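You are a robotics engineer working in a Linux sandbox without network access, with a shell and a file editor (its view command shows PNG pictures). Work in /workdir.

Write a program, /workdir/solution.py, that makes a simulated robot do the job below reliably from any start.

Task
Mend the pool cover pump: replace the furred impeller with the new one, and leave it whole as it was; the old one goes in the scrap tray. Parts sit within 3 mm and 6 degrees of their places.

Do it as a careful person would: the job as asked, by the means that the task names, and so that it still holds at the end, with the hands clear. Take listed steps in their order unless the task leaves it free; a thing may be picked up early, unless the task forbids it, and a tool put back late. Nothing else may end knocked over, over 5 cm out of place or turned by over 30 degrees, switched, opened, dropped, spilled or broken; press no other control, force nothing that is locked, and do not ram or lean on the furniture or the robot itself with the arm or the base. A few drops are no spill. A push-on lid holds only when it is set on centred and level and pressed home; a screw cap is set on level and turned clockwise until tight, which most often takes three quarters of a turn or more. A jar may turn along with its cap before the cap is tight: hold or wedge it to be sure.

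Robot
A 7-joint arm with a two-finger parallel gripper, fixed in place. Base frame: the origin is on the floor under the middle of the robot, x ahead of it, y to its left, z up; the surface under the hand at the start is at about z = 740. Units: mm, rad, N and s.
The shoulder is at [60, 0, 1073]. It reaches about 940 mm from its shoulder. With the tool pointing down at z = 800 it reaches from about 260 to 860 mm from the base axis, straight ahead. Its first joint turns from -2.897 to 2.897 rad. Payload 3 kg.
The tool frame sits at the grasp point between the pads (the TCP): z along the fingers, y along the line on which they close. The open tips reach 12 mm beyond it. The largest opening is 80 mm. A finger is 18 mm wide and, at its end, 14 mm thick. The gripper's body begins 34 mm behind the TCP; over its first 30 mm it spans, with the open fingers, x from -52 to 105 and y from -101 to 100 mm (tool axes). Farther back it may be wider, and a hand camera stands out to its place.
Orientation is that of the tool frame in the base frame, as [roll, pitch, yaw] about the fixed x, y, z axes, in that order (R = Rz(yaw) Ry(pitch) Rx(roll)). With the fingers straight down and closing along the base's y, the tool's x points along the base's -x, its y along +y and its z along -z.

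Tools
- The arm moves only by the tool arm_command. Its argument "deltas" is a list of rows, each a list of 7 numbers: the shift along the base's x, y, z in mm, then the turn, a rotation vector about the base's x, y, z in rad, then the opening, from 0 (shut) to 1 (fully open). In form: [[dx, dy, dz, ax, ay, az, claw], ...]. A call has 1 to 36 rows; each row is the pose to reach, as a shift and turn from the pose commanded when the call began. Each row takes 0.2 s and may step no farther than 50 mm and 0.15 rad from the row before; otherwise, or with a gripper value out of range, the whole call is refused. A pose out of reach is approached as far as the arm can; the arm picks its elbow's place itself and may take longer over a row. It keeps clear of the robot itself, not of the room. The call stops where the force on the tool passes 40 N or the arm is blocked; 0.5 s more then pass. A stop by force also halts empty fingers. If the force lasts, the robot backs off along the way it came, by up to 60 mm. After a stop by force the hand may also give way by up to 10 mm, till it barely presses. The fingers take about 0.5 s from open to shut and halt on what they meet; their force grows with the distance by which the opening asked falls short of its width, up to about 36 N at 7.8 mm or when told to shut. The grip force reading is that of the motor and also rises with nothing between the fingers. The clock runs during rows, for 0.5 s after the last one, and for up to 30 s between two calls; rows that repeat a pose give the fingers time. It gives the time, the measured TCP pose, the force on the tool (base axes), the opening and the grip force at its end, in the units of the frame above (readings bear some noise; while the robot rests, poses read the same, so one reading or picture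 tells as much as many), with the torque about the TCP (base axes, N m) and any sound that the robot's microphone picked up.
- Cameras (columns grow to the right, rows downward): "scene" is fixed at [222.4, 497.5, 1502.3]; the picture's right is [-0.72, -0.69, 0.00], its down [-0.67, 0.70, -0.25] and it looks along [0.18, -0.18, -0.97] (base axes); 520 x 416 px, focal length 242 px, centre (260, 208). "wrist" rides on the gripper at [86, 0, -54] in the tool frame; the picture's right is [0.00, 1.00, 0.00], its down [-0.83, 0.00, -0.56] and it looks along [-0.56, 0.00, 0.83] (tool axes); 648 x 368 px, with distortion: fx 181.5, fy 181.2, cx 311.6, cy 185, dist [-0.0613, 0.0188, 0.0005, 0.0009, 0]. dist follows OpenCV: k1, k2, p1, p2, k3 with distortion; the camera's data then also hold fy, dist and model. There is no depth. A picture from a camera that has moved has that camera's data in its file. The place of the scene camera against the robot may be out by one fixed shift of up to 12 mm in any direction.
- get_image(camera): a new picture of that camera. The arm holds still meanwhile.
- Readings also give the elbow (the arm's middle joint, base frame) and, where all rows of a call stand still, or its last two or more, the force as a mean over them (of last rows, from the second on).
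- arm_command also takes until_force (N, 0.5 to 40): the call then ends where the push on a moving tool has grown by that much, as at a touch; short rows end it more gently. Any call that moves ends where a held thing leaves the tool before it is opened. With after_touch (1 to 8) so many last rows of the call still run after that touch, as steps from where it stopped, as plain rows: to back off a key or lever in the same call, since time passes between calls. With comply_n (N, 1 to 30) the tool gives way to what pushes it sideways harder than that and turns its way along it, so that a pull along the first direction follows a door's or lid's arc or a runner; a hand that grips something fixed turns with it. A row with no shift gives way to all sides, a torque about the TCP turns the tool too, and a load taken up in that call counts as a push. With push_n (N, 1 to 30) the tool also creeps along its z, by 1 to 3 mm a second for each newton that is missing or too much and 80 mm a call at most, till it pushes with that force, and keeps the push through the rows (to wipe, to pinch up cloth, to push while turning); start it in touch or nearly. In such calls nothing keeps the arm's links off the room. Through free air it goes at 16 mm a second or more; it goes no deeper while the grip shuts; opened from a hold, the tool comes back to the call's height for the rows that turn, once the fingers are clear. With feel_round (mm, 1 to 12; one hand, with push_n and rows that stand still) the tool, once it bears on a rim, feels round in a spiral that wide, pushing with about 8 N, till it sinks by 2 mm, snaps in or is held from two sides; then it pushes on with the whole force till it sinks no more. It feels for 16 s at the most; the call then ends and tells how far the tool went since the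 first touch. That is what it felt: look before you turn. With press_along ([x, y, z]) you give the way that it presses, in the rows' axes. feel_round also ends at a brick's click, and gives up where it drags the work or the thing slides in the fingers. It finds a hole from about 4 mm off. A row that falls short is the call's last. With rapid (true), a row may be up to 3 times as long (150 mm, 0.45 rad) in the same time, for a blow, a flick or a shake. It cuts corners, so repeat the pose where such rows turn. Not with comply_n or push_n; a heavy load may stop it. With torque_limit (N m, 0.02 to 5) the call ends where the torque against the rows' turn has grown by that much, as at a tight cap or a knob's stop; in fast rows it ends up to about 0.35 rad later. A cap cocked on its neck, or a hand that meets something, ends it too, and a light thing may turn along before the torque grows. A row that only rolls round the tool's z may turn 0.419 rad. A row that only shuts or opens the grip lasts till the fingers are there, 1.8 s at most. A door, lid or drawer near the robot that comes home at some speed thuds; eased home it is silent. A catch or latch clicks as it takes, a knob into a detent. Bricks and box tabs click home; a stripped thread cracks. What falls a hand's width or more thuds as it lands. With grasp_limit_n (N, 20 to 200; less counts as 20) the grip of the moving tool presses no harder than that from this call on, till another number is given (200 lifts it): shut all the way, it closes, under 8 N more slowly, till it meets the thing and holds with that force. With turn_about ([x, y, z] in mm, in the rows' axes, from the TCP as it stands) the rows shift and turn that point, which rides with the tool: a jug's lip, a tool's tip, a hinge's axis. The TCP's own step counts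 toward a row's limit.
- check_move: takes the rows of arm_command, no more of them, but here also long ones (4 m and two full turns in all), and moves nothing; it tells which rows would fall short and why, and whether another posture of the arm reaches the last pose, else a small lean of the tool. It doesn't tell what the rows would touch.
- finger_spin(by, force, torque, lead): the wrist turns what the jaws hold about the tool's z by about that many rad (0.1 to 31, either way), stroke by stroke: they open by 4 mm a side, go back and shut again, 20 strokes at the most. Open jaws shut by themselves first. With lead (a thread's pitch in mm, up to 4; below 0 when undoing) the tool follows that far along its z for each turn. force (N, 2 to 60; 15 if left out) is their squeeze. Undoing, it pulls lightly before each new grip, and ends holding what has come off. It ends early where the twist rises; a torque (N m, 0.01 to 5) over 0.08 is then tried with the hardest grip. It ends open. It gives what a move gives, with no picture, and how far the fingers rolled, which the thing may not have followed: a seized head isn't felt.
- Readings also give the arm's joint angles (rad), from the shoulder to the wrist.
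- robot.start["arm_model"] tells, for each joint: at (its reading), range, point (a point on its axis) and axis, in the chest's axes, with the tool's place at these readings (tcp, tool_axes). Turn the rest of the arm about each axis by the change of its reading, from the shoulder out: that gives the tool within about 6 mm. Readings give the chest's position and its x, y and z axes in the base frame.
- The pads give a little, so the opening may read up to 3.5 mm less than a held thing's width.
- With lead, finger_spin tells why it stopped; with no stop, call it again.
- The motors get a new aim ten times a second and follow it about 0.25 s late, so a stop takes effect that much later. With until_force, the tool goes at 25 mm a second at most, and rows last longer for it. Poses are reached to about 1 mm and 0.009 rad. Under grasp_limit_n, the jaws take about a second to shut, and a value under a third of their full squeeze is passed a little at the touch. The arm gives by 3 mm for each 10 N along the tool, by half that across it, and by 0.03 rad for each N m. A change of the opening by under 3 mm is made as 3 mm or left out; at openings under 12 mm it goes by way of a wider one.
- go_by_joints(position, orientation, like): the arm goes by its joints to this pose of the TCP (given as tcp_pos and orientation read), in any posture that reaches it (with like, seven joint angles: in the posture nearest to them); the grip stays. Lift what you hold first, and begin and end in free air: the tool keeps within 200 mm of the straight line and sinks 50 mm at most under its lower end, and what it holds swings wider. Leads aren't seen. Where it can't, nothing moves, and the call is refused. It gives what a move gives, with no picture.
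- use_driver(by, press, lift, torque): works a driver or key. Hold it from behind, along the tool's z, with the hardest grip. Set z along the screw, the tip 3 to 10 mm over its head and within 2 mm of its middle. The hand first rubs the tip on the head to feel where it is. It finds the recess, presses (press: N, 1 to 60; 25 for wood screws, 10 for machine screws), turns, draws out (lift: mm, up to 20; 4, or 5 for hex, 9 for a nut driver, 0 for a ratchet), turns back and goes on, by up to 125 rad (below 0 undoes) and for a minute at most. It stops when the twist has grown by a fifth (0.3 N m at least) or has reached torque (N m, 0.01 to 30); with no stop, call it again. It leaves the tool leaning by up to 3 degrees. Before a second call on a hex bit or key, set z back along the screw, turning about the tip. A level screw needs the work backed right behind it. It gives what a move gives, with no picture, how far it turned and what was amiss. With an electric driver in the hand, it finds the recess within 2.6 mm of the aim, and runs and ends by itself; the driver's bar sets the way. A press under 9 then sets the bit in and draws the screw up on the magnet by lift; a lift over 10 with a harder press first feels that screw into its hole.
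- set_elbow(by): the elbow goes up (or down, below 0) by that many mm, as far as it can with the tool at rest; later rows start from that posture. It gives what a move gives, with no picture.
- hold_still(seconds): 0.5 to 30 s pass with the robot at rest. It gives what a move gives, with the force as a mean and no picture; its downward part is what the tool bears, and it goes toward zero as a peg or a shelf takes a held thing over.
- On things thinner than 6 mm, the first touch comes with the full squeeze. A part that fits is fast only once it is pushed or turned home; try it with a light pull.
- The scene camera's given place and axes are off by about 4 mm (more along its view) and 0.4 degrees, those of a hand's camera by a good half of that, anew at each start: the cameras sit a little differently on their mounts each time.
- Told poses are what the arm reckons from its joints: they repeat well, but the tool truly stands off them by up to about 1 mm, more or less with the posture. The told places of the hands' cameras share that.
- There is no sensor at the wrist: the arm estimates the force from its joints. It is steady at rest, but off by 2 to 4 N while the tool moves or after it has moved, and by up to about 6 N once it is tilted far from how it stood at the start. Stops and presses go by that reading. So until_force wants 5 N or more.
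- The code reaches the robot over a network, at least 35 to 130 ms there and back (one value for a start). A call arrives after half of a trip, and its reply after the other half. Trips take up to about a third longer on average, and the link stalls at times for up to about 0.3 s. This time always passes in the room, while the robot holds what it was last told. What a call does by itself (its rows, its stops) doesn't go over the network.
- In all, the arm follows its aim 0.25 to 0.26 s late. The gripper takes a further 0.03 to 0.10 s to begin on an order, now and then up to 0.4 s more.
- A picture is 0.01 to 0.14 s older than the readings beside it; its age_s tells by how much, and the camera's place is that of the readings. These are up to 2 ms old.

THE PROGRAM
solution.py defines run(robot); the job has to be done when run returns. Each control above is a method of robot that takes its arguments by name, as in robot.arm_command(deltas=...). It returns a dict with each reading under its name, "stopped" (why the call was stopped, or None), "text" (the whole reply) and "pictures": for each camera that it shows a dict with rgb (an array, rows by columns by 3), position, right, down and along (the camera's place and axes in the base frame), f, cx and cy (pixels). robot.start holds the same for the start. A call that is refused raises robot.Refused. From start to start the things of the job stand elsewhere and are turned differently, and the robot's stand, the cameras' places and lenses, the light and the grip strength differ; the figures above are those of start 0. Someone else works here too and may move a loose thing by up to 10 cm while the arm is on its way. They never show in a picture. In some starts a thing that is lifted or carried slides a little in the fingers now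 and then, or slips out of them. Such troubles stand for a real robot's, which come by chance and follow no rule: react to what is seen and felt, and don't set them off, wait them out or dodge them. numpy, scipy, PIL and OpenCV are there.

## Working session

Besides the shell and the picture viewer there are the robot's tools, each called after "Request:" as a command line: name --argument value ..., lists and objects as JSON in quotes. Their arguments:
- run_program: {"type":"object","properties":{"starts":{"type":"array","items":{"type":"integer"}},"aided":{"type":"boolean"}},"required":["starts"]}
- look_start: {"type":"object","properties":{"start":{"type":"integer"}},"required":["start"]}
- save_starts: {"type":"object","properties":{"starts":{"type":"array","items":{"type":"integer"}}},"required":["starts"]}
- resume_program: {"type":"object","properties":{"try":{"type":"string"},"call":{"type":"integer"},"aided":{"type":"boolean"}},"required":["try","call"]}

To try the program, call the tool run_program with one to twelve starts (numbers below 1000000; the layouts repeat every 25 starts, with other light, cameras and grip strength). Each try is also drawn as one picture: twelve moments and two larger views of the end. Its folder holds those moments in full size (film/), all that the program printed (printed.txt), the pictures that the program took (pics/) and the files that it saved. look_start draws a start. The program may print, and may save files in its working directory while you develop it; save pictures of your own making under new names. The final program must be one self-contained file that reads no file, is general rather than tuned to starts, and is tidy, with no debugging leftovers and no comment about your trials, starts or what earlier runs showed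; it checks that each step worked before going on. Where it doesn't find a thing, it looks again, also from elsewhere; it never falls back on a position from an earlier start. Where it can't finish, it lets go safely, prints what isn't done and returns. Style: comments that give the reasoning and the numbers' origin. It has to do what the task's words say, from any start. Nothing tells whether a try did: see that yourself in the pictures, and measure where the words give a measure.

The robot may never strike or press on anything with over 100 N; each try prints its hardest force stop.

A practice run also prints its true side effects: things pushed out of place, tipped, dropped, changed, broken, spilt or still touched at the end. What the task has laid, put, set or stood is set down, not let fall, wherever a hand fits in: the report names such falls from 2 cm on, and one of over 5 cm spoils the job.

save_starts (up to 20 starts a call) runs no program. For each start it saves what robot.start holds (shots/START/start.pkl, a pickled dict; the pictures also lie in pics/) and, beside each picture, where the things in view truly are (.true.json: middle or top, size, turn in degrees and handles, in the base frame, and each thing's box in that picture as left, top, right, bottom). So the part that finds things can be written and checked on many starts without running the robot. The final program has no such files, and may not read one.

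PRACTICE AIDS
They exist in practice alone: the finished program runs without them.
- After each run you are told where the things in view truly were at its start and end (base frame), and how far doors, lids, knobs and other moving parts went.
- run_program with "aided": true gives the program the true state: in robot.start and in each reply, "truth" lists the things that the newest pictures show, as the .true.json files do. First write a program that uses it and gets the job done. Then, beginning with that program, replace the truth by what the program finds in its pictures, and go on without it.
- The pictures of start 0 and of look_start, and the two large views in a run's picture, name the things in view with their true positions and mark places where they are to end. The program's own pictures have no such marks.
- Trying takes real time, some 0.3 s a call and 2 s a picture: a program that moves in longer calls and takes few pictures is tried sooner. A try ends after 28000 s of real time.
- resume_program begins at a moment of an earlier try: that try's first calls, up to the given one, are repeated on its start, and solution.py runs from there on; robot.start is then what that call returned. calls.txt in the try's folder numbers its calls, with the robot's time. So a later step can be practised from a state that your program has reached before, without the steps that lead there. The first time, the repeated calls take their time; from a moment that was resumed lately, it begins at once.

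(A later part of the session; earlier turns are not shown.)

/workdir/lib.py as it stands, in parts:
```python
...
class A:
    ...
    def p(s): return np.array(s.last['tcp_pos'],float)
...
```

View /tmp/m.png

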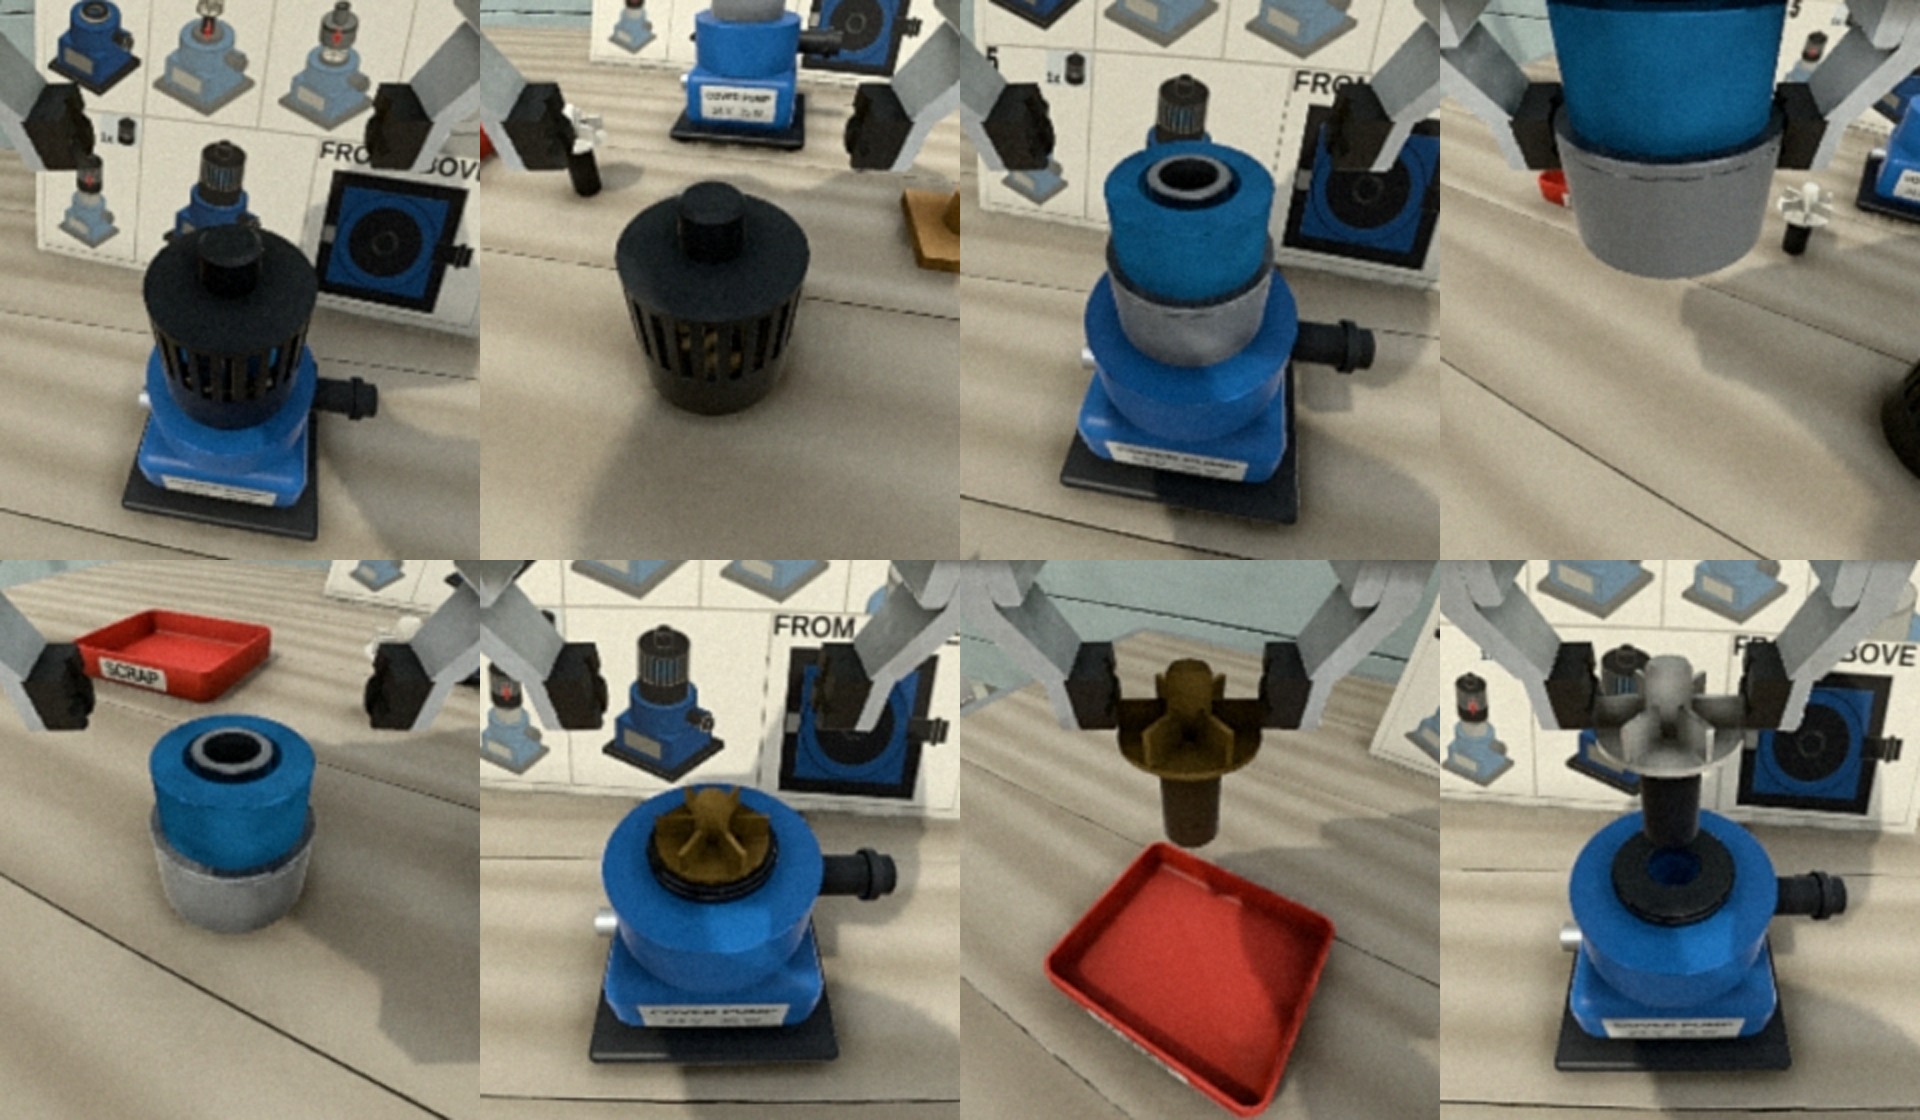

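```bash
mkdir -p /workdir/src; cd /workdir; cat > src/a_model.py <<'E'
import math
from collections import namedtuple

import cv2
import numpy as np
from scipy.spatial.transform import Rotation

X, Y, Z = np.eye(3)
rad = math.radians


def turn(axis, angle=1.0):
    return Rotation.from_rotvec(np.asarray(axis, float) * angle).as_matrix()


def unit(v):
    return v / np.maximum(np.linalg.norm(v, axis=-1, keepdims=True), 1e-9)


def flat(v):
    return np.array([v[0], v[1], 0.0])


def bearing(v):
    return math.atan2(v[1], v[0])


def wrap(angle, period=2 * math.pi):
    return (angle + period / 2) % period - period / 2


# ---------------------------------------------------------------- shapes
TABLE, BLACK, BLUE, CYAN, RED, ORANGE, BROWN, WHITE, GREY, HAND = range(10)

Solid = namedtuple('Solid', 'colour round half centre axes')


def drum(colour, width, z0, z1, axes=np.eye(3), at=(0, 0, 0)):
    half = np.array([width / 2, width / 2, (z1 - z0) / 2])
    return Solid(colour, True, half, at + axes @ Z * (z0 + z1) / 2, axes)


def block(colour, length, width, z0, z1, axes=np.eye(3), at=(0, 0, 0)):
    half = np.array([length / 2, width / 2, (z1 - z0) / 2])
    return Solid(colour, False, half, at + axes @ Z * (z0 + z1) / 2, axes)


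def impeller_shape(wheel, magnet):
    vanes = [block(wheel, 40, 2, 42, 52, turn(Z, rad(a))) for a in (0, 60, 120)]
    return [drum(magnet, 18, 0, 40), drum(wheel, 41, 40, 42), drum(wheel, 11, 42, 61)] + vanes


SIDEWAYS = turn(Y, rad(90))
SHAPES = {
    'pump': [block(BLACK, 116, 116, 0, 8), block(BLUE, 92, 92, 8, 50), drum(BLUE, 84, 50, 88),
             drum(BLACK, 48, 88, 95), drum(BLACK, 20, 42, 76, SIDEWAYS, 68 * Z)],
    'cage': [drum(BLACK, 63, 0, 67), drum(BLACK, 21, 67, 85)],
    'chamber': [drum(GREY, 56, 0, 33), drum(CYAN, 48, 33, 58), drum(GREY, 24, 58, 60)],
    'old impeller': impeller_shape(BROWN, BROWN),
    'new impeller': impeller_shape(WHITE, BLACK),
    'tray': [block(RED, 130, 110, 0, 4)]
    + [block(RED, 3, 110, 4, 25, at=s * 63.5 * X) for s in (-1, 1)]
    + [block(RED, 130, 3, 4, 25, at=s * 53.5 * Y) for s in (-1, 1)],
    'holder': [block(ORANGE, 70, 70, 0, 10), drum(ORANGE, 36, 10, 32)],
}


def hand_shape(gap):
    solids = [block(HAND, 84, 204, -70, -33, at=-10 * X)]
    for side in (-1, 1):
        solids.append(block(HAND, 20, 16, -13, 13, at=side * (gap / 2 + 7) * Y))
        solids.append(block(HAND, 24, 20, -50, 0, turn(X, side * rad(42)), side * (gap / 2 + 9) * Y))
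    return solids


class Thing:
    """A shape with the place p of the middle of its foot and its axes R."""

    def __init__(self, name, p, R=np.eye(3), solids=None):
        self.name, self.p, self.R = name, np.array(p, float), R
        self.solids = solids or SHAPES[name]
        self.height = max(s.centre[2] + np.abs(s.axes[2]) @ s.half for s in self.solids)
        self.reach = max(np.linalg.norm(s.centre - self.height / 2 * Z) + np.linalg.norm(s.half) for s in self.solids)

    def at(self, height):
        return self.p + height * self.R[:, 2]

    @property
    def middle(self):
        return self.at(self.height / 2)

    @property
    def tilt(self):
        return math.acos(np.clip(self.R[2, 2], -1, 1))

    def placed(self):
        """Each solid with its middle and axes in the base frame."""
        return [(s, self.p + self.R @ s.centre, self.R @ s.axes) for s in self.solids]


def entry_depth(solid, origin, rays):
    """How far each ray (in the solid's axes) runs till it enters the solid; inf if it misses."""
    rays = np.where(np.abs(rays) < 1e-9, 1e-9, rays)
    a, b = (-solid.half - origin) / rays, (solid.half - origin) / rays
    near, far = np.minimum(a, b), np.maximum(a, b)
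    if solid.round:
        square = rays[:, 0] ** 2 + rays[:, 1] ** 2
        closest = -(rays[:, :2] @ origin[:2]) / square
        chord = closest ** 2 - (origin[:2] @ origin[:2] - solid.half[0] ** 2) / square
        root = np.sqrt(np.maximum(chord, 0))
        near = np.maximum(closest - root, near[:, 2])
        far = np.where(chord > 0, np.minimum(closest + root, far[:, 2]), -1)
    else:
        near, far = near.max(axis=1), far.min(axis=1)
    return np.where((near < far) & (near > 0), near, np.inf)


def cast(things, origin, rays):
    """What each unit ray meets first: its depth, its colour and the id of that solid."""
    depth = np.full(len(rays), np.inf)
    colour = np.full(len(rays), TABLE)
    owner = np.zeros(len(rays), np.int64)
    for thing in things:
        to = thing.middle - origin
        some = np.flatnonzero(to @ to - np.maximum(rays @ to, 0) ** 2 < thing.reach ** 2)
        for solid, centre, axes in thing.placed() if len(some) else ():
            found = entry_depth(solid, (origin - centre) @ axes, rays[some] @ axes)
            nearer = found < depth[some]
            hit = some[nearer]
            depth[hit], colour[hit], owner[hit] = found[nearer], solid.colour, id(solid)
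    return depth, colour, owner


def outline(solid, eye, spacing):
    """Points and tangents on a solid's edges and contour as seen from eye, in its own axes."""
    def line(a, b):
        count = max(2, int(np.linalg.norm(b - a) / spacing))
        share = (np.arange(count)[:, None] + 0.5) / count
        return a + share * (b - a), np.tile(unit(b - a), (count, 1))

    half, pieces = solid.half, []
    if solid.round:
        angle = np.linspace(0, 2 * math.pi, max(12, int(6.3 * half[0] / spacing)), endpoint=False)
        ring = np.stack([np.cos(angle), np.sin(angle), 0 * angle], axis=1)
        pieces += [(ring * half[0] + s * half[2] * Z, np.cross(Z, ring)) for s in (-1, 1)]
        away = math.hypot(eye[0], eye[1])
        for s in (-1, 1) if away > half[0] else ():
            foot = turn(Z, bearing(eye) + s * math.acos(half[0] / away)) @ X * half[0]
            pieces.append(line(foot - half[2] * Z, foot + half[2] * Z))
    else:
        for k in range(3):
            for s, t in ((-1, -1), (-1, 1), (1, -1), (1, 1)):
                pieces.append(line(half * np.roll([-1, s, t], k), half * np.roll([1, s, t], k)))
    return np.vstack([p for p, _ in pieces]), np.vstack([t for _, t in pieces])
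E
cat > src/b_view.py <<'E'


# ---------------------------------------------------------------- pictures
class View:
    """One picture of the hand camera. mount is the camera's correction (shift, turn), shared by all views."""

    def __init__(self, picture, hand, mount):
        self.rgb = picture['rgb'].astype(np.float32)
        self.told_eye = np.array(picture['position'], float)
        self.told_axes = np.stack([picture[k] for k in ('right', 'down', 'along')], axis=1)
        self.f = np.array([picture['f'], picture.get('fy', picture['f'])])
        self.centre = np.array([picture['cx'], picture['cy']])
        self.dist = np.array(picture.get('dist', np.zeros(5)), float)
        self.hand, self.mount = hand, mount

    @property
    def eye(self):
        return self.told_eye + self.told_axes @ self.mount[:3]

    @property
    def axes(self):
        return self.told_axes @ turn(self.mount[3:])

    def project(self, points):
        q = (points - self.eye) @ self.axes
        # Points beside or behind the camera are put far outside the picture.
        x, y = (np.clip(q[..., k] / np.maximum(q[..., 2], 1e-3), -4, 4) for k in (0, 1))
        k1, k2, p1, p2, k3 = self.dist
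        r2 = x * x + y * y
        scale = 1 + r2 * (k1 + r2 * (k2 + r2 * k3))
        bent = np.stack([x * scale + 2 * p1 * x * y + p2 * (r2 + 2 * x * x),
                         y * scale + 2 * p2 * x * y + p1 * (r2 + 2 * y * y)], axis=-1)
        return bent * self.f + self.centre

    def rays(self, pixels):
        bent = ((pixels - self.centre) / self.f).reshape(-1, 1, 2)
        straight = cv2.undistortPointsIter(bent, np.eye(3), self.dist, None, None, (cv2.TERM_CRITERIA_COUNT, 20, 0))
        return unit(np.c_[straight.reshape(-1, 2), np.ones(len(bent))]) @ self.axes.T

    def inside(self, pixels, margin=3):
        rows, columns = self.rgb.shape[:2]
        return ((pixels > margin) & (pixels < np.array([columns, rows]) - 1 - margin)).all(axis=-1)

    def sample(self, pixels):
        return cv2.remap(self.rgb, pixels.astype(np.float32), None, cv2.INTER_LINEAR, borderMode=cv2.BORDER_REPLICATE)
E
cat > dv.py <<'E'
# development helpers: load the saved pictures with their truth
import pickle,glob,re,sys,os,numpy as np
for f in sorted(glob.glob('/workdir/src/*.py')): exec(compile(open(f).read(),f,'exec'))
NAMES={'pool cover pump':'pump','strainer cage':'cage','pump chamber':'chamber','furred impeller':'old impeller','new impeller':'new impeller','scrap':'tray','impeller holder':'holder'}
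_mount={}
def told_mount(s):
    if s not in _mount:
        st=pickle.load(open(f'/workdir/shots/{s}/start.pkl','rb')); w=st['pictures']['wrist']
        R=Rotation.from_euler('xyz',st['orientation']).as_matrix()
        _mount[s]=(R.T@(np.array(w['position'])-st['tcp_pos']),R.T@np.stack([w[k] for k in('right','down','along')],1))
    return _mount[s]
def true_things(T):
    out={}
    for n,t in T.items():
        if n not in NAMES: continue
        k=NAMES[n]; R=turn(Z,rad(t['yaw']))
        if k=='tray': p=np.array(t['top'])-4*Z
        else:
            th=Thing(k,[0,0,0]); p=np.array(t['centre'])-th.height/2*Z
            if k=='pump': p=p-9*R@X
            if t['tilt']<3 and k in('pump','holder'): p[2]=740
        out[k]=Thing(k,p,R); out[k].true_tilt=t.get('tilt',0); out[k].centre=np.array(t.get('centre',t.get('top')))
    return out
GAPS={}
def gap_of(n,tag,seq):
    return 80
def load(s,mount=None,run='011'):
    mount=np.zeros(6) if mount is None else mount
    c,A=told_mount(s); res=[]; held=None
    files=sorted(glob.glob(f'/workdir/runs/{run}_start{s}/d*.pkl'))
    ds=[pickle.load(open(f,'rb')) for f in files]
    for i,(f,d) in enumerate(zip(files,ds)):
        tag=f.split('_')[-1][:-4]; w=d['pictures']['wrist']
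        Rt=np.stack([w[k] for k in('right','down','along')],1)@A.T; pt=np.array(w['position'])-Rt@c
        T=true_things(d['all']); seen={NAMES[t['name']] for t in d['truth'] if t['name'] in NAMES}
        parts=[k for k in('cage','chamber','old impeller','new impeller') if k in seen]
        near=min(parts,key=lambda k:np.linalg.norm(T[k].centre-pt-[0,0,{'cage':-15,'chamber':-1}.get(k,-27)])) if parts else None
        gap=80
        if tag in('grip','held'): gap={'cage':63,'chamber':56.5}.get(near,40.2)
        if tag=='hover' and near and 'imp' in near: gap=60
        if tag=='fitted' and near and 'imp' in near: gap=56
        if 'last' in d: gap=d['last']['finger_gap']
        v=View(w,Thing('hand',pt,Rt,hand_shape(gap)),mount); v.tag=tag; v.n=i+1; v.T=T; v.seen=seen; v.near=near; v.s=s
        res.append(v)
    return res
def draw(v,things,sc=3,crop=None,hand=True):
    im=cv2.resize(v.rgb.astype(np.uint8)[:,:,::-1],None,fx=sc,fy=sc,interpolation=cv2.INTER_CUBIC)
    H,W=im.shape[:2]; x0,y0,x1,y1=[int(c*sc) for c in crop] if crop is not None else (0,0,W,H)
    x0=max(x0,0);y0=max(y0,0);x1=min(x1,W);y1=min(y1,H)
    g=np.stack(np.meshgrid(np.arange(x0,x1),np.arange(y0,y1)),-1).reshape(-1,2)
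    d,c,o=cast(list(things)+([v.hand] if hand else []),v.eye,v.rays((g+.5)/sc-.5)); o=o.reshape(y1-y0,-1)
    e=(o!=np.roll(o,1,0))|(o!=np.roll(o,1,1)); im=im[y0:y1,x0:x1].copy(); im[e]=(0,255,0)
    return im[::-1,::-1]
def around(v,p,w=110,h=130):
    u=v.project(np.array(p,float)); return (u[0]-w/2,u[1]-h/2,u[0]+w/2,u[1]+h/2)
def sheet(ims,cols,out='/tmp/m.png'):
    h=max(i.shape[0] for i in ims);w=max(i.shape[1] for i in ims)
    ims=[cv2.copyMakeBorder(np.ascontiguousarray(i),0,h-i.shape[0],0,w-i.shape[1],cv2.BORDER_CONSTANT) for i in ims]
    while len(ims)%cols: ims.append(ims[0]*0)
    cv2.imwrite(out,np.vstack([np.hstack(ims[i:i+cols]) for i in range(0,len(ims),cols)]))
STARTS=[1,2,3,4,5,6,7,8,12,13,18,20]
E
python - <<'E'
from dv import *
V=load(2)
sheet([draw(V[i-1],V[i-1].T.values(),2,(150,40,470,368)) for i in (6,14,16,19,22,31)],3)
E
```

```text
(no output)
```

View /tmp/m.png

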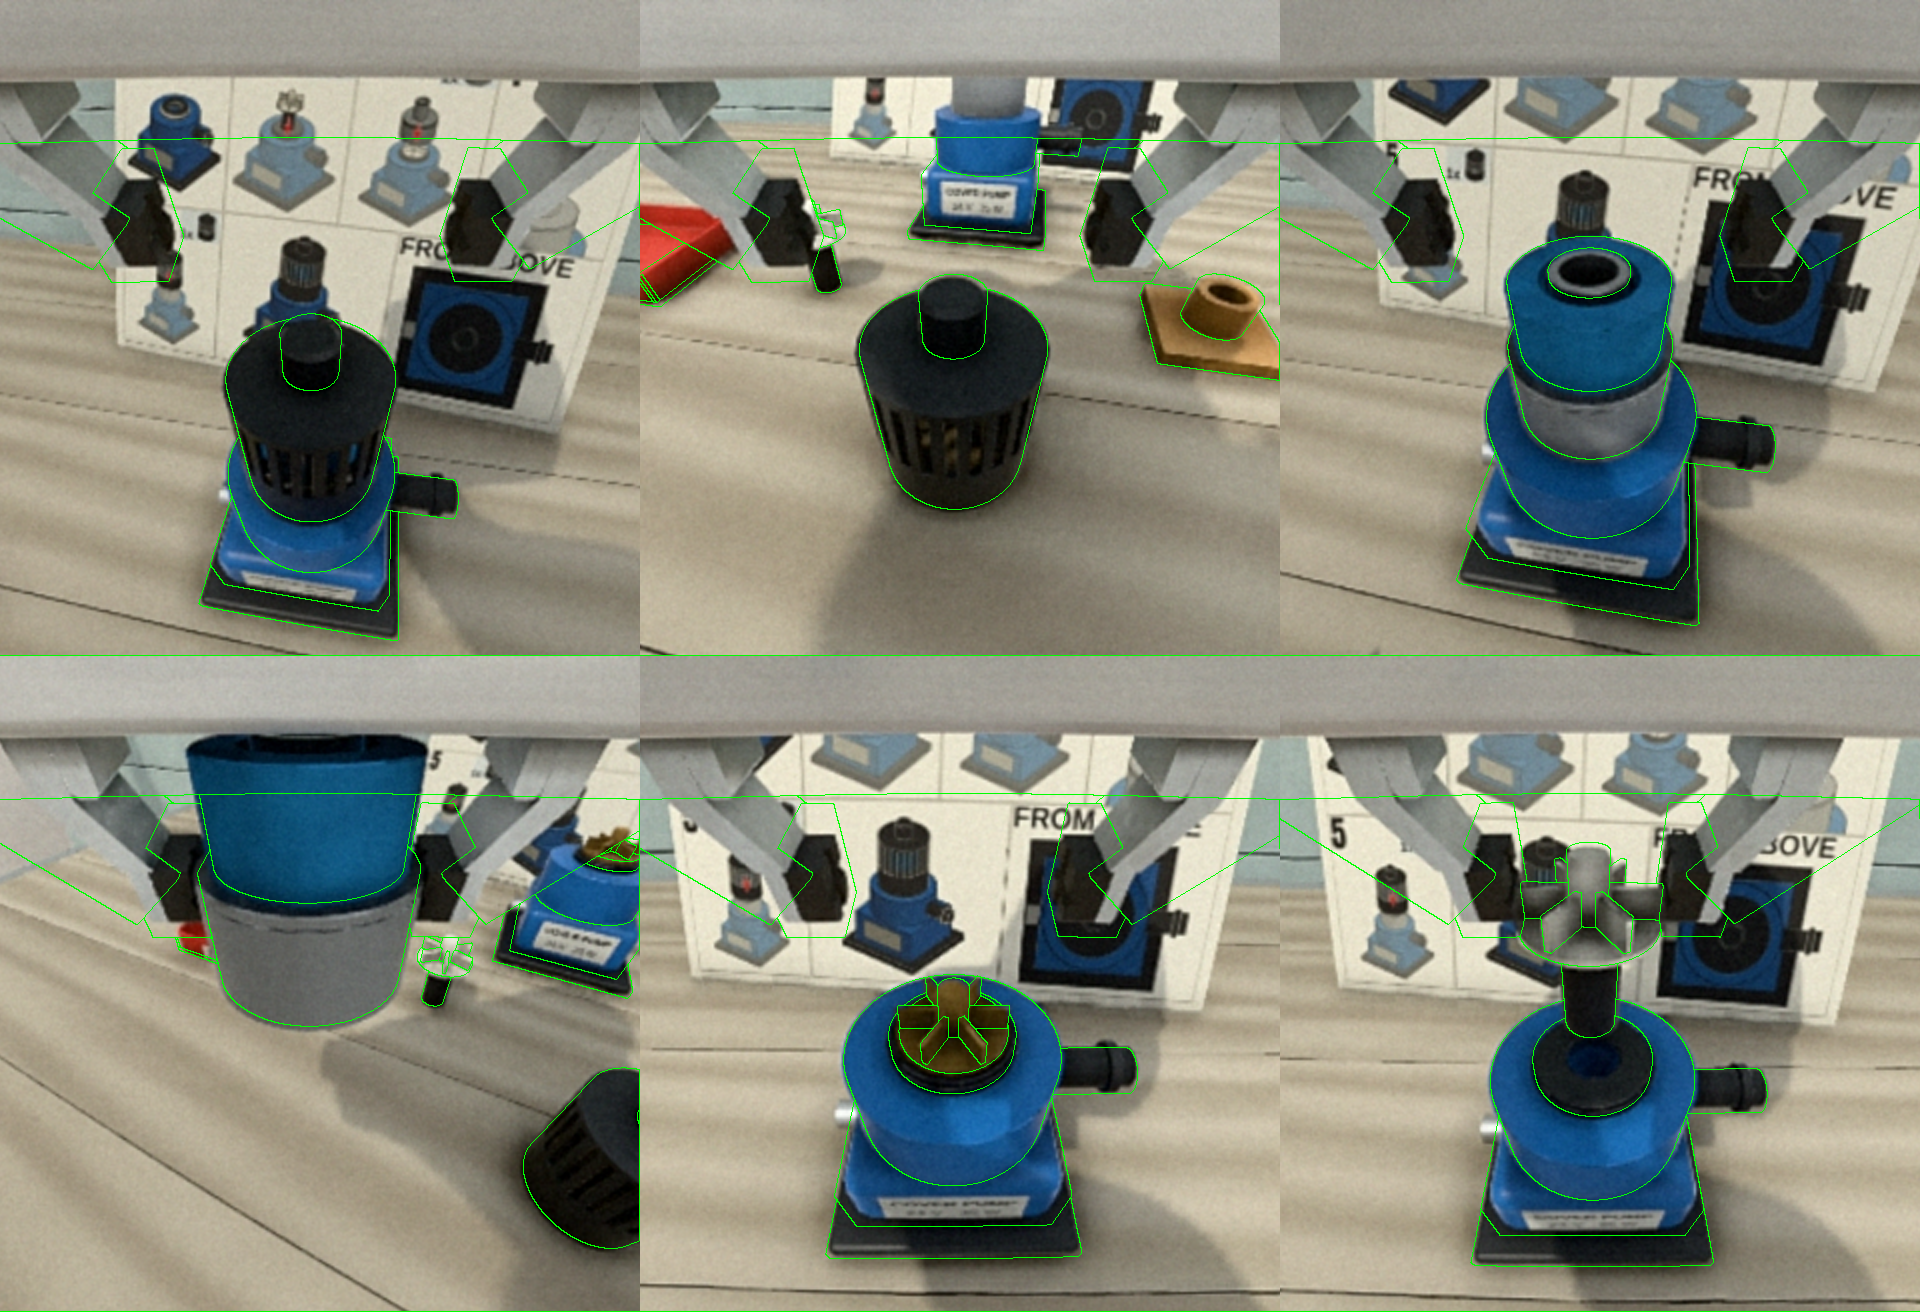

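```bash
cd /workdir; python - <<'E'
import re
s=open('src/a_model.py').read()
a=s.index('def hand_shape'); b=s.index('class Thing')
s=s[:a]+'''def hand_shape(gap):
    solids = [block(HAND, 70, 204, -70, -34, at=-17 * X)]
    for side in (-1, 1):
        solids.append(block(HAND, 18, 14, -8, 12, at=side * (gap / 2 + 6.5) * Y))
        solids.append(block(HAND, 20, 18, -50, 0, turn(X, side * rad(28)), (0, side * (gap / 2 + 8), 3)))
    return solids


'''+s[b:]
s=s.replace("block(BLUE, 92, 92, 8, 50)","block(BLUE, 90, 90, 9, 50)")
open('src/a_model.py','w').write(s)
E
python - <<'E'
from dv import *
V=load(2); V7=load(7,run='012'); 
sheet([draw(v,[],2,(0,170,648,368)) for v in (V[5],V[30],V[18],V7[3],V7[4],V7[30])],2)
print([v.tag for v in V7][:12])
E
```

```text
['hover', 'held', 'held', 'held', 'held', 'held', 'held', 'held', 'held', 'held', 'held', 'held']
```

View /tmp/m.png

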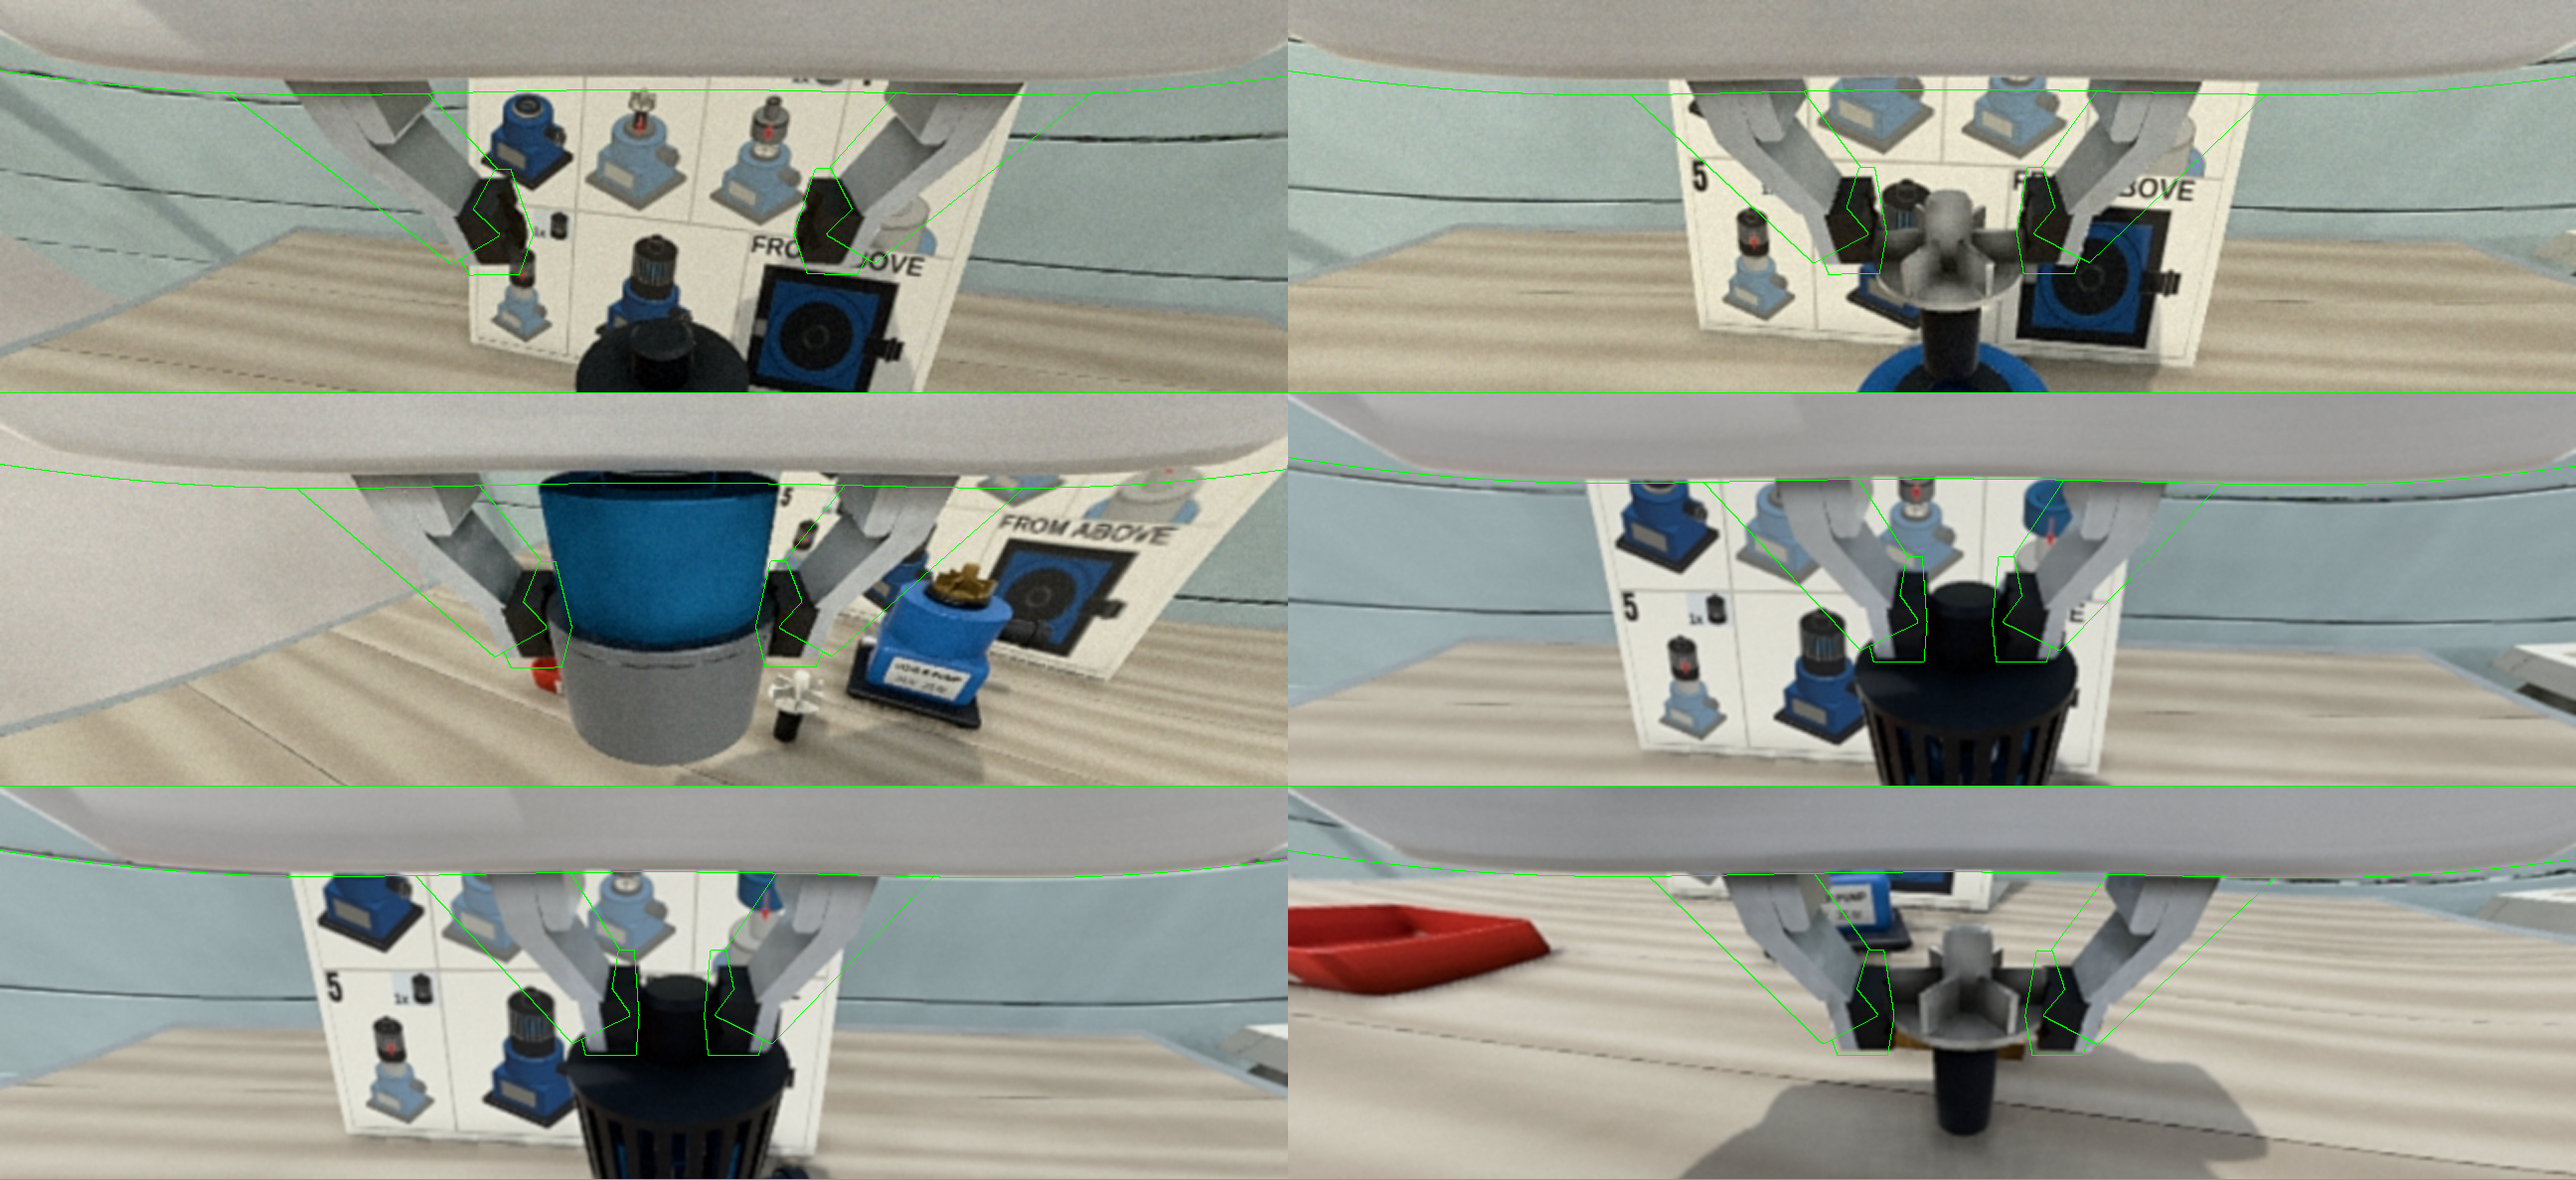

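```bash
cd /workdir; cat > t1.py <<'E'
from dv import *
g=np.stack(np.meshgrid(np.arange(0,648,2),np.arange(0,368,2)),-1).reshape(-1,2).astype(float)
data={}
for s in STARTS:
    V=load(s); tabs=[]
    for v in V:
        T=[t for k,t in v.T.items()]
        bad=[t for t in T if t.true_tilt>4]
        r=v.rays(g); d,c,o=cast(T+[v.hand],v.eye,r)
        px=v.rgb[::2,::2].reshape(-1,3)
        t=(740-v.eye[2])/np.minimum(r[:,2],-1e-3); q=v.eye+r*t[:,None]
        u=(q[:,0]+q[:,1])*.7071; w=(q[:,0]-q[:,1])*.7071
        pu=(v.T['pump'].p[0]+v.T['pump'].p[1])*.7071
        on=(c==0)&(u>370)&(u<pu+90)&(abs(w)<450)
        tabs.append(np.percentile(px[on],70,axis=0))
        c2=c.reshape(184,324).astype(np.uint8); k=np.ones((3,3),np.uint8)
        pure=(cv2.erode(c2,k)==cv2.dilate(c2,k)).ravel()
        if bad: continue
        for cl in range(9):
            m=pure&(c==cl)&(on if cl==0 else True)
            idx=np.flatnonzero(m)
            if len(idx): data.setdefault((s,cl),[]).append((v.n,px[np.random.choice(idx,min(300,len(idx)),replace=False)],tabs[-1]))
    tabs=np.array(tabs); print(s,np.round(tabs[1:4].mean(0)),np.round(tabs.min(0)),np.round(tabs.max(0)),np.round((tabs[:,0]/tabs[:,2]).std(),3))
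pickle.dump(data,open('/tmp/col.pkl','wb'))
E
time python t1.py
```

```text
1 [191. 176. 148.] [133. 124. 106.] [202. 187. 157.] 0.015
2 [180. 170. 147.] [153. 143. 123.] [204. 193. 167.] 0.008
3 [194. 183. 168.] [179. 169. 153.] [215. 204. 187.] 0.007
4 [202. 188. 174.] [165. 157. 148.] [237. 220. 203.] 0.012
5 [220. 204. 186.] [180. 167. 156.] [249. 231. 208.] 0.019Traceback (most recent call last):
  File "/workdir/t1.py", line 15, in <module>
    tabs.append(np.percentile(px[on],70,axis=0))
                ~~~~~~~~~~~~~^^^^^^^^^^^^^^^^^^
    return _quantile_unchecked(
        a, q, axis, out, overwrite_input, method, keepdims, weights)
    return _ureduce(a,
                    func=_quantile_ureduce_func,
    ...<5 lines>...
                    overwrite_input=overwrite_input,
                    method=method)
    r = func(a, **kwargs)
    result = _quantile(arr,
                       quantiles=q,
    ...<2 lines>...
                       out=out,
                       weights=wgt)
    slices_having_nans = np.isnan(arr[-1, ...])
                                  ~~~^^^^^^^^^
IndexError: index -1 is out of bounds for axis 0 with size 0

real	0m17.915s
user	0m33.626s
sys	0m0.795s
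```

```bash
cd /workdir; export OMP_NUM_THREADS=1 OPENBLAS_NUM_THREADS=1; python - <<'E'
s=open('t1.py').read()
s=s.replace("tabs.append(np.percentile(px[on],70,axis=0))","tabs.append(np.percentile(px[(c!=HAND)&(r[:,2]<-.4)],65,axis=0))")
open('t1.py','w').write(s)
E
time python t1.py
cat > t2.py <<'E'
import pickle,numpy as np,cv2
data=pickle.load(open('/tmp/col.pkl','rb'))
N='TABLE BLACK BLUE CYAN RED ORANGE BROWN WHITE GREY'.split()
ims=[]
for cl in range(9):
    v=np.vstack([p/t for (s,c),L in data.items() if c==cl for n,p,t in L])
    m=np.median(v,0); u=m/np.linalg.norm(m); a=v@u; x=v-a[:,None]*u
    print(N[cl],len(v),np.round(m,2),'along',np.round(np.percentile(a/np.linalg.norm(m),[2,10,50,90,98]),2),'across',np.round(np.percentile(np.linalg.norm(x,axis=1),[50,80,95]),3))
    l=v.mean(1); 
    H=np.histogram2d(l,(v[:,2]-v[:,0]),bins=[150,200],range=[[0,1.5],[-1,1]])[0]
    H2=np.histogram2d(v[:,1]-(v[:,0]+v[:,2])/2,(v[:,2]-v[:,0]),bins=[100,200],range=[[-.5,.5],[-1,1]])[0]
    im=np.vstack([np.log1p(H[::-1])/np.log1p(H.max()),np.log1p(H2[::-1])/np.log1p(H2.max())]); im=cv2.applyColorMap((im*255).astype(np.uint8),cv2.COLORMAP_JET)
    im[:,100]=255; im[50,:]=255; im[200]=255; im[150]=0; im[:,0]=0
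    im=cv2.resize(im,None,fx=1.6,fy=1.6); cv2.putText(im,N[cl],(5,15),0,.5,(255,255,255)); ims.append(im)
ims.append(ims[0]*0)
cv2.imwrite('/tmp/m.png',np.vstack([np.hstack(ims[:5]),np.hstack(ims[5:])]))
E
python t2.py
```

```text
1 [197. 182. 155.] [113. 106.  89.] [203. 187. 161.] 0.035
2 [184. 174. 153.] [144. 134. 115.] [200. 188. 166.] 0.014
3 [195. 185. 172.] [171. 159. 143.] [223. 215. 210.] 0.024
4 [211. 197. 187.] [152. 144. 135.] [235. 224. 220.] 0.031
5 [232. 217. 201.] [183. 171. 159.] [253. 251. 235.] 0.031
6 [202. 185. 167.] [158. 142. 121.] [229. 213. 193.] 0.043
7 [182. 176. 163.] [106. 103.  97.] [208. 204. 196.] 0.021
8 [179. 177. 169.] [146. 143. 133.] [208. 206. 201.] 0.022
12 [159. 158. 150.] [124. 121. 115.] [195. 197. 196.] 0.017
13 [190. 183. 169.] [147. 142. 130.] [219. 213. 203.] 0.017
18 [218. 222. 224.] [155. 152. 150.] [253. 254. 254.] 0.014
20 [175. 165. 155.] [104. 101.  96.] [196. 184. 173.] 0.034
TABLE 113400 [0.96 0.96 0.95] along [0.59 0.75 1.   1.15 1.23] across [0.017 0.03  0.047]
BLACK 108816 [0.12 0.15 0.21] along [0.07 0.31 0.99 2.   3.47] across [0.03  0.058 0.119]
BLUE 99596 [0.11 0.42 0.79] along [0.4  0.7  1.01 1.34 1.62] across [0.05  0.11  0.569]
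CYAN 36309 [0.07 0.48 0.82] along [0.24 0.68 1.   1.27 1.61] across [0.027 0.052 0.176]
RED 95551 [0.9  0.27 0.24] along [0.41 0.58 1.01 1.34 1.45] across [0.082 0.145 0.363]
ORANGE 67398 [0.83 0.66 0.45] along [0.24 0.42 1.   1.4  1.5 ] across [0.073 0.121 0.17 ]
BROWN 28057 [0.3  0.22 0.06] along [0.26 0.46 1.   1.98 2.92] across [0.037 0.093 0.21 ]
WHITE 29700 [0.75 0.79 0.83] along [0.24 0.5  1.   1.5  1.72] across [0.015 0.027 0.046]
GREY 39403 [0.49 0.54 0.63] along [0.1  0.43 1.   1.29 1.56] across [0.027 0.052 0.121]
real	0m34.855s
user	0m33.959s
sys	0m0.666s
```

View /tmp/m.png

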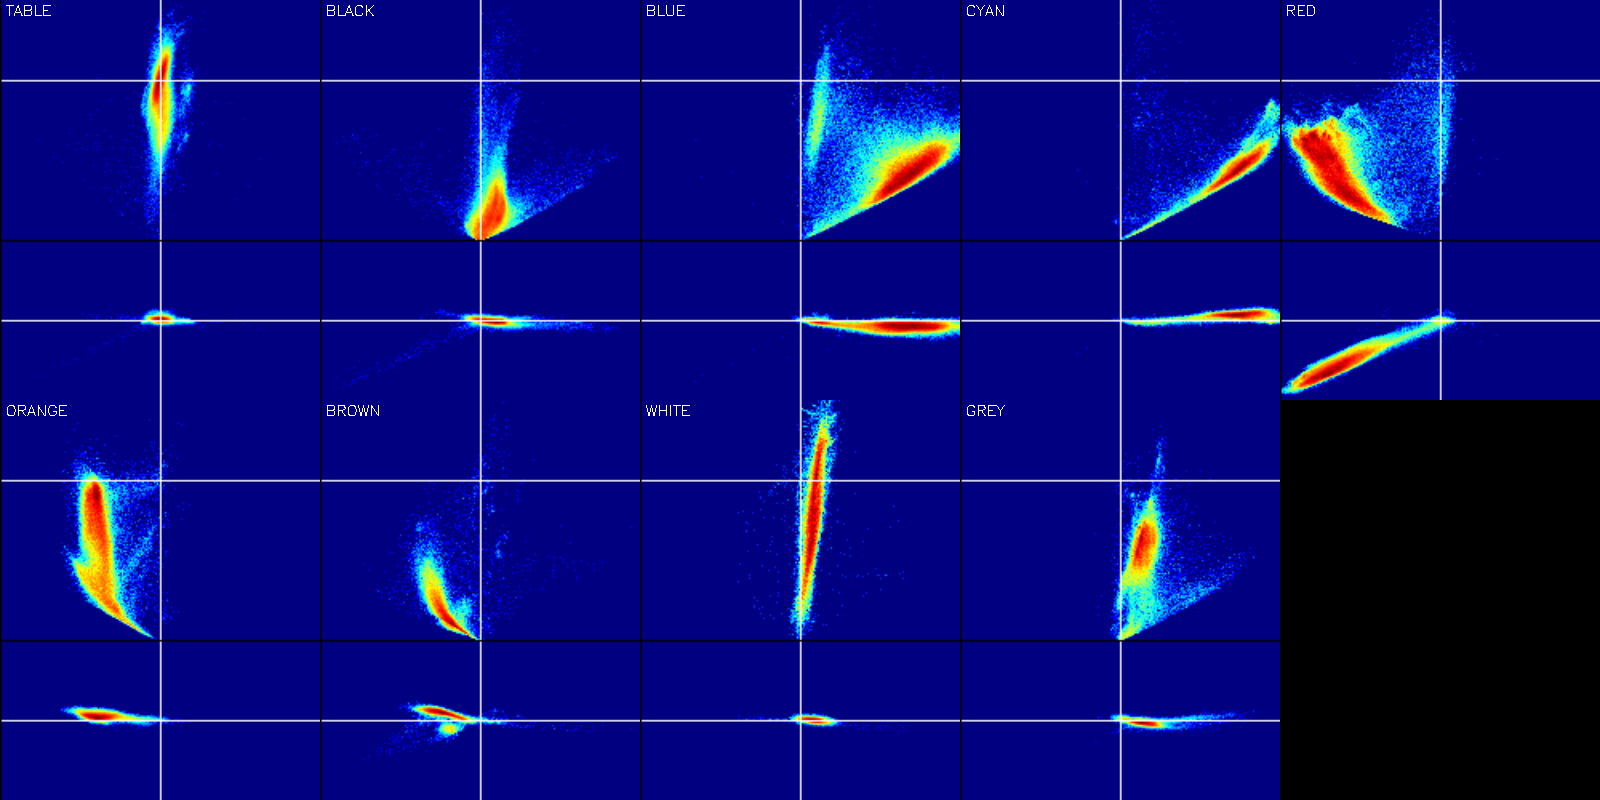

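```bash
cd /workdir; export OMP_NUM_THREADS=1 OPENBLAS_NUM_THREADS=1; python - <<'E'
s=open('src/a_model.py').read()
s=s.replace("TABLE, BLACK, BLUE, CYAN, RED, ORANGE, BROWN, WHITE, GREY, HAND = range(10)","TABLE, BLACK, BLUE, CYAN, RED, ORANGE, BROWN, RUST, WHITE, GREY, HAND = range(11)")
s=s.replace("impeller_shape(BROWN, BROWN)","impeller_shape(BROWN, RUST)")
s=s.replace("from collections import namedtuple\n","from collections import namedtuple\nfrom functools import cached_property\n")
open('src/a_model.py','w').write(s)
E
cat >> src/b_view.py <<'E'

    def grid(self, step):
        rows, columns = self.rgb.shape[:2]
        return np.stack(np.meshgrid(np.arange(0., columns, step), np.arange(0., rows, step)), axis=-1).reshape(-1, 2)

    @cached_property
    def tones(self):
        """Brightness, blueness and greenness of each pixel, all relative to the table's colour."""
        rays = self.rays(self.grid(8))
        below = self.rgb[::8, ::8].reshape(-1, 3)[(rays[:, 2] < -0.3) & (cast([self.hand], self.eye, rays)[1] != HAND)]
        light = below.mean(axis=1) + 1
        tint = below / light[:, None]
        # The table fills most of the picture, so its tint is the commonest one: close in on it.
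        usual = np.median(tint, axis=0)
        for width in (0.1, 0.05):
            alike = np.abs(tint - usual).max(axis=1) <= max(width, np.abs(tint - usual).max(axis=1).min())
            usual = np.median(tint[alike], axis=0)
        red, green, blue = cv2.split(cv2.GaussianBlur(self.rgb, (0, 0), 0.6) / (usual * np.percentile(light[alike], 60)).astype(np.float32))
        level = (red + green + blue) / 3
        return np.stack([level, (blue - red) / (level + 0.2), (green - (red + blue) / 2) / (level + 0.2)], axis=-1)
E
cat > t1.py <<'E'
from dv import *
data={}
for s in STARTS:
    V=load(s)
    for v in V:
        T=[t for k,t in v.T.items()]
        if [t for t in T if t.true_tilt>4]: continue
        r=v.rays(v.grid(2)); d,c,o=cast(T+[v.hand],v.eye,r)
        px=v.tones[::2,::2].reshape(-1,3)
        t=(740-v.eye[2])/np.minimum(r[:,2],-1e-3); q=v.eye+r*t[:,None]
        u=(q[:,0]+q[:,1])*.7071; w=(q[:,0]-q[:,1])*.7071
        pu=(v.T['pump'].p[0]+v.T['pump'].p[1])*.7071
        on=(c==0)&(u>370)&(u<pu+90)&(abs(w)<450)
        c2=c.reshape(184,324).astype(np.uint8); k=np.ones((3,3),np.uint8)
        pure=(cv2.erode(c2,k)==cv2.dilate(c2,k)).ravel()
        for cl in range(10):
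            m=pure&(c==cl)&(on if cl==0 else True)
            idx=np.flatnonzero(m)
            if len(idx): data.setdefault((s,cl),[]).append(px[np.random.choice(idx,min(300,len(idx)),replace=False)])
pickle.dump(data,open('/tmp/col.pkl','wb'))
N='TABLE BLACK BLUE CYAN RED ORANGE BROWN RUST WHITE GREY'.split()
np.set_printoptions(linewidth=200,suppress=True)
for cl in range(10):
    v=np.vstack([p for (s,c),L in data.items() if c==cl for p in L])
    per=np.array([np.median(np.vstack(L),0) for (s,c),L in data.items() if c==cl])
    print(N[cl],len(v),np.round(np.median(v,0),3),np.round((np.percentile(v,84,axis=0)-np.percentile(v,16,axis=0))/2,3),np.round(1.48*np.median(abs(v-np.median(v,0)),0),3),'per start',np.round(per.min(0),2),np.round(per.max(0),2))
E
python t1.py
```

```text
TABLE 113400 [ 0.945 -0.003 -0.   ] [0.14  0.022 0.005] [0.126 0.022 0.005] per start [ 0.91 -0.01 -0.  ] [ 0.98 -0.    0.  ]
BLACK 108816 [ 0.156  0.192 -0.023] [0.101 0.153 0.026] [0.098 0.148 0.025] per start [ 0.11  0.05 -0.04] [0.23 0.29 0.01]
BLUE 99596 [ 0.444  1.042 -0.06 ] [0.128 0.24  0.025] [0.123 0.159 0.025] per start [ 0.37  0.98 -0.08] [ 0.48  1.14 -0.05]
CYAN 36309 [0.449 1.118 0.045] [0.103 0.087 0.027] [0.096 0.069 0.024] per start [0.35 1.03 0.03] [0.5  1.18 0.06]
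RED 95551 [ 0.477 -1.026 -0.459] [0.174 0.184 0.074] [0.187 0.166 0.066] per start [ 0.41 -1.12 -0.52] [ 0.53 -0.89 -0.42]
ORANGE 67398 [ 0.636 -0.457  0.019] [0.271 0.154 0.025] [0.297 0.122 0.019] per start [ 0.46 -0.53  0.01] [ 0.78 -0.38  0.04]
BROWN 25889 [ 0.208 -0.563  0.099] [0.129 0.1   0.037] [0.124 0.095 0.035] per start [ 0.12 -0.62  0.07] [ 0.24 -0.51  0.12]
RUST 6210 [ 0.125 -0.488 -0.091] [0.059 0.217 0.116] [0.055 0.237 0.132] per start [ 0.09 -0.63 -0.15] [ 0.22 -0.24 -0.02]
WHITE 29700 [ 0.782  0.076 -0.004] [0.292 0.028 0.007] [0.296 0.027 0.007] per start [ 0.64  0.06 -0.01] [ 1.01  0.09 -0.  ]
GREY 39403 [ 0.541  0.182 -0.024] [0.174 0.073 0.013] [0.154 0.064 0.012] per start [ 0.45  0.15 -0.05] [ 0.63  0.28 -0.02]
```

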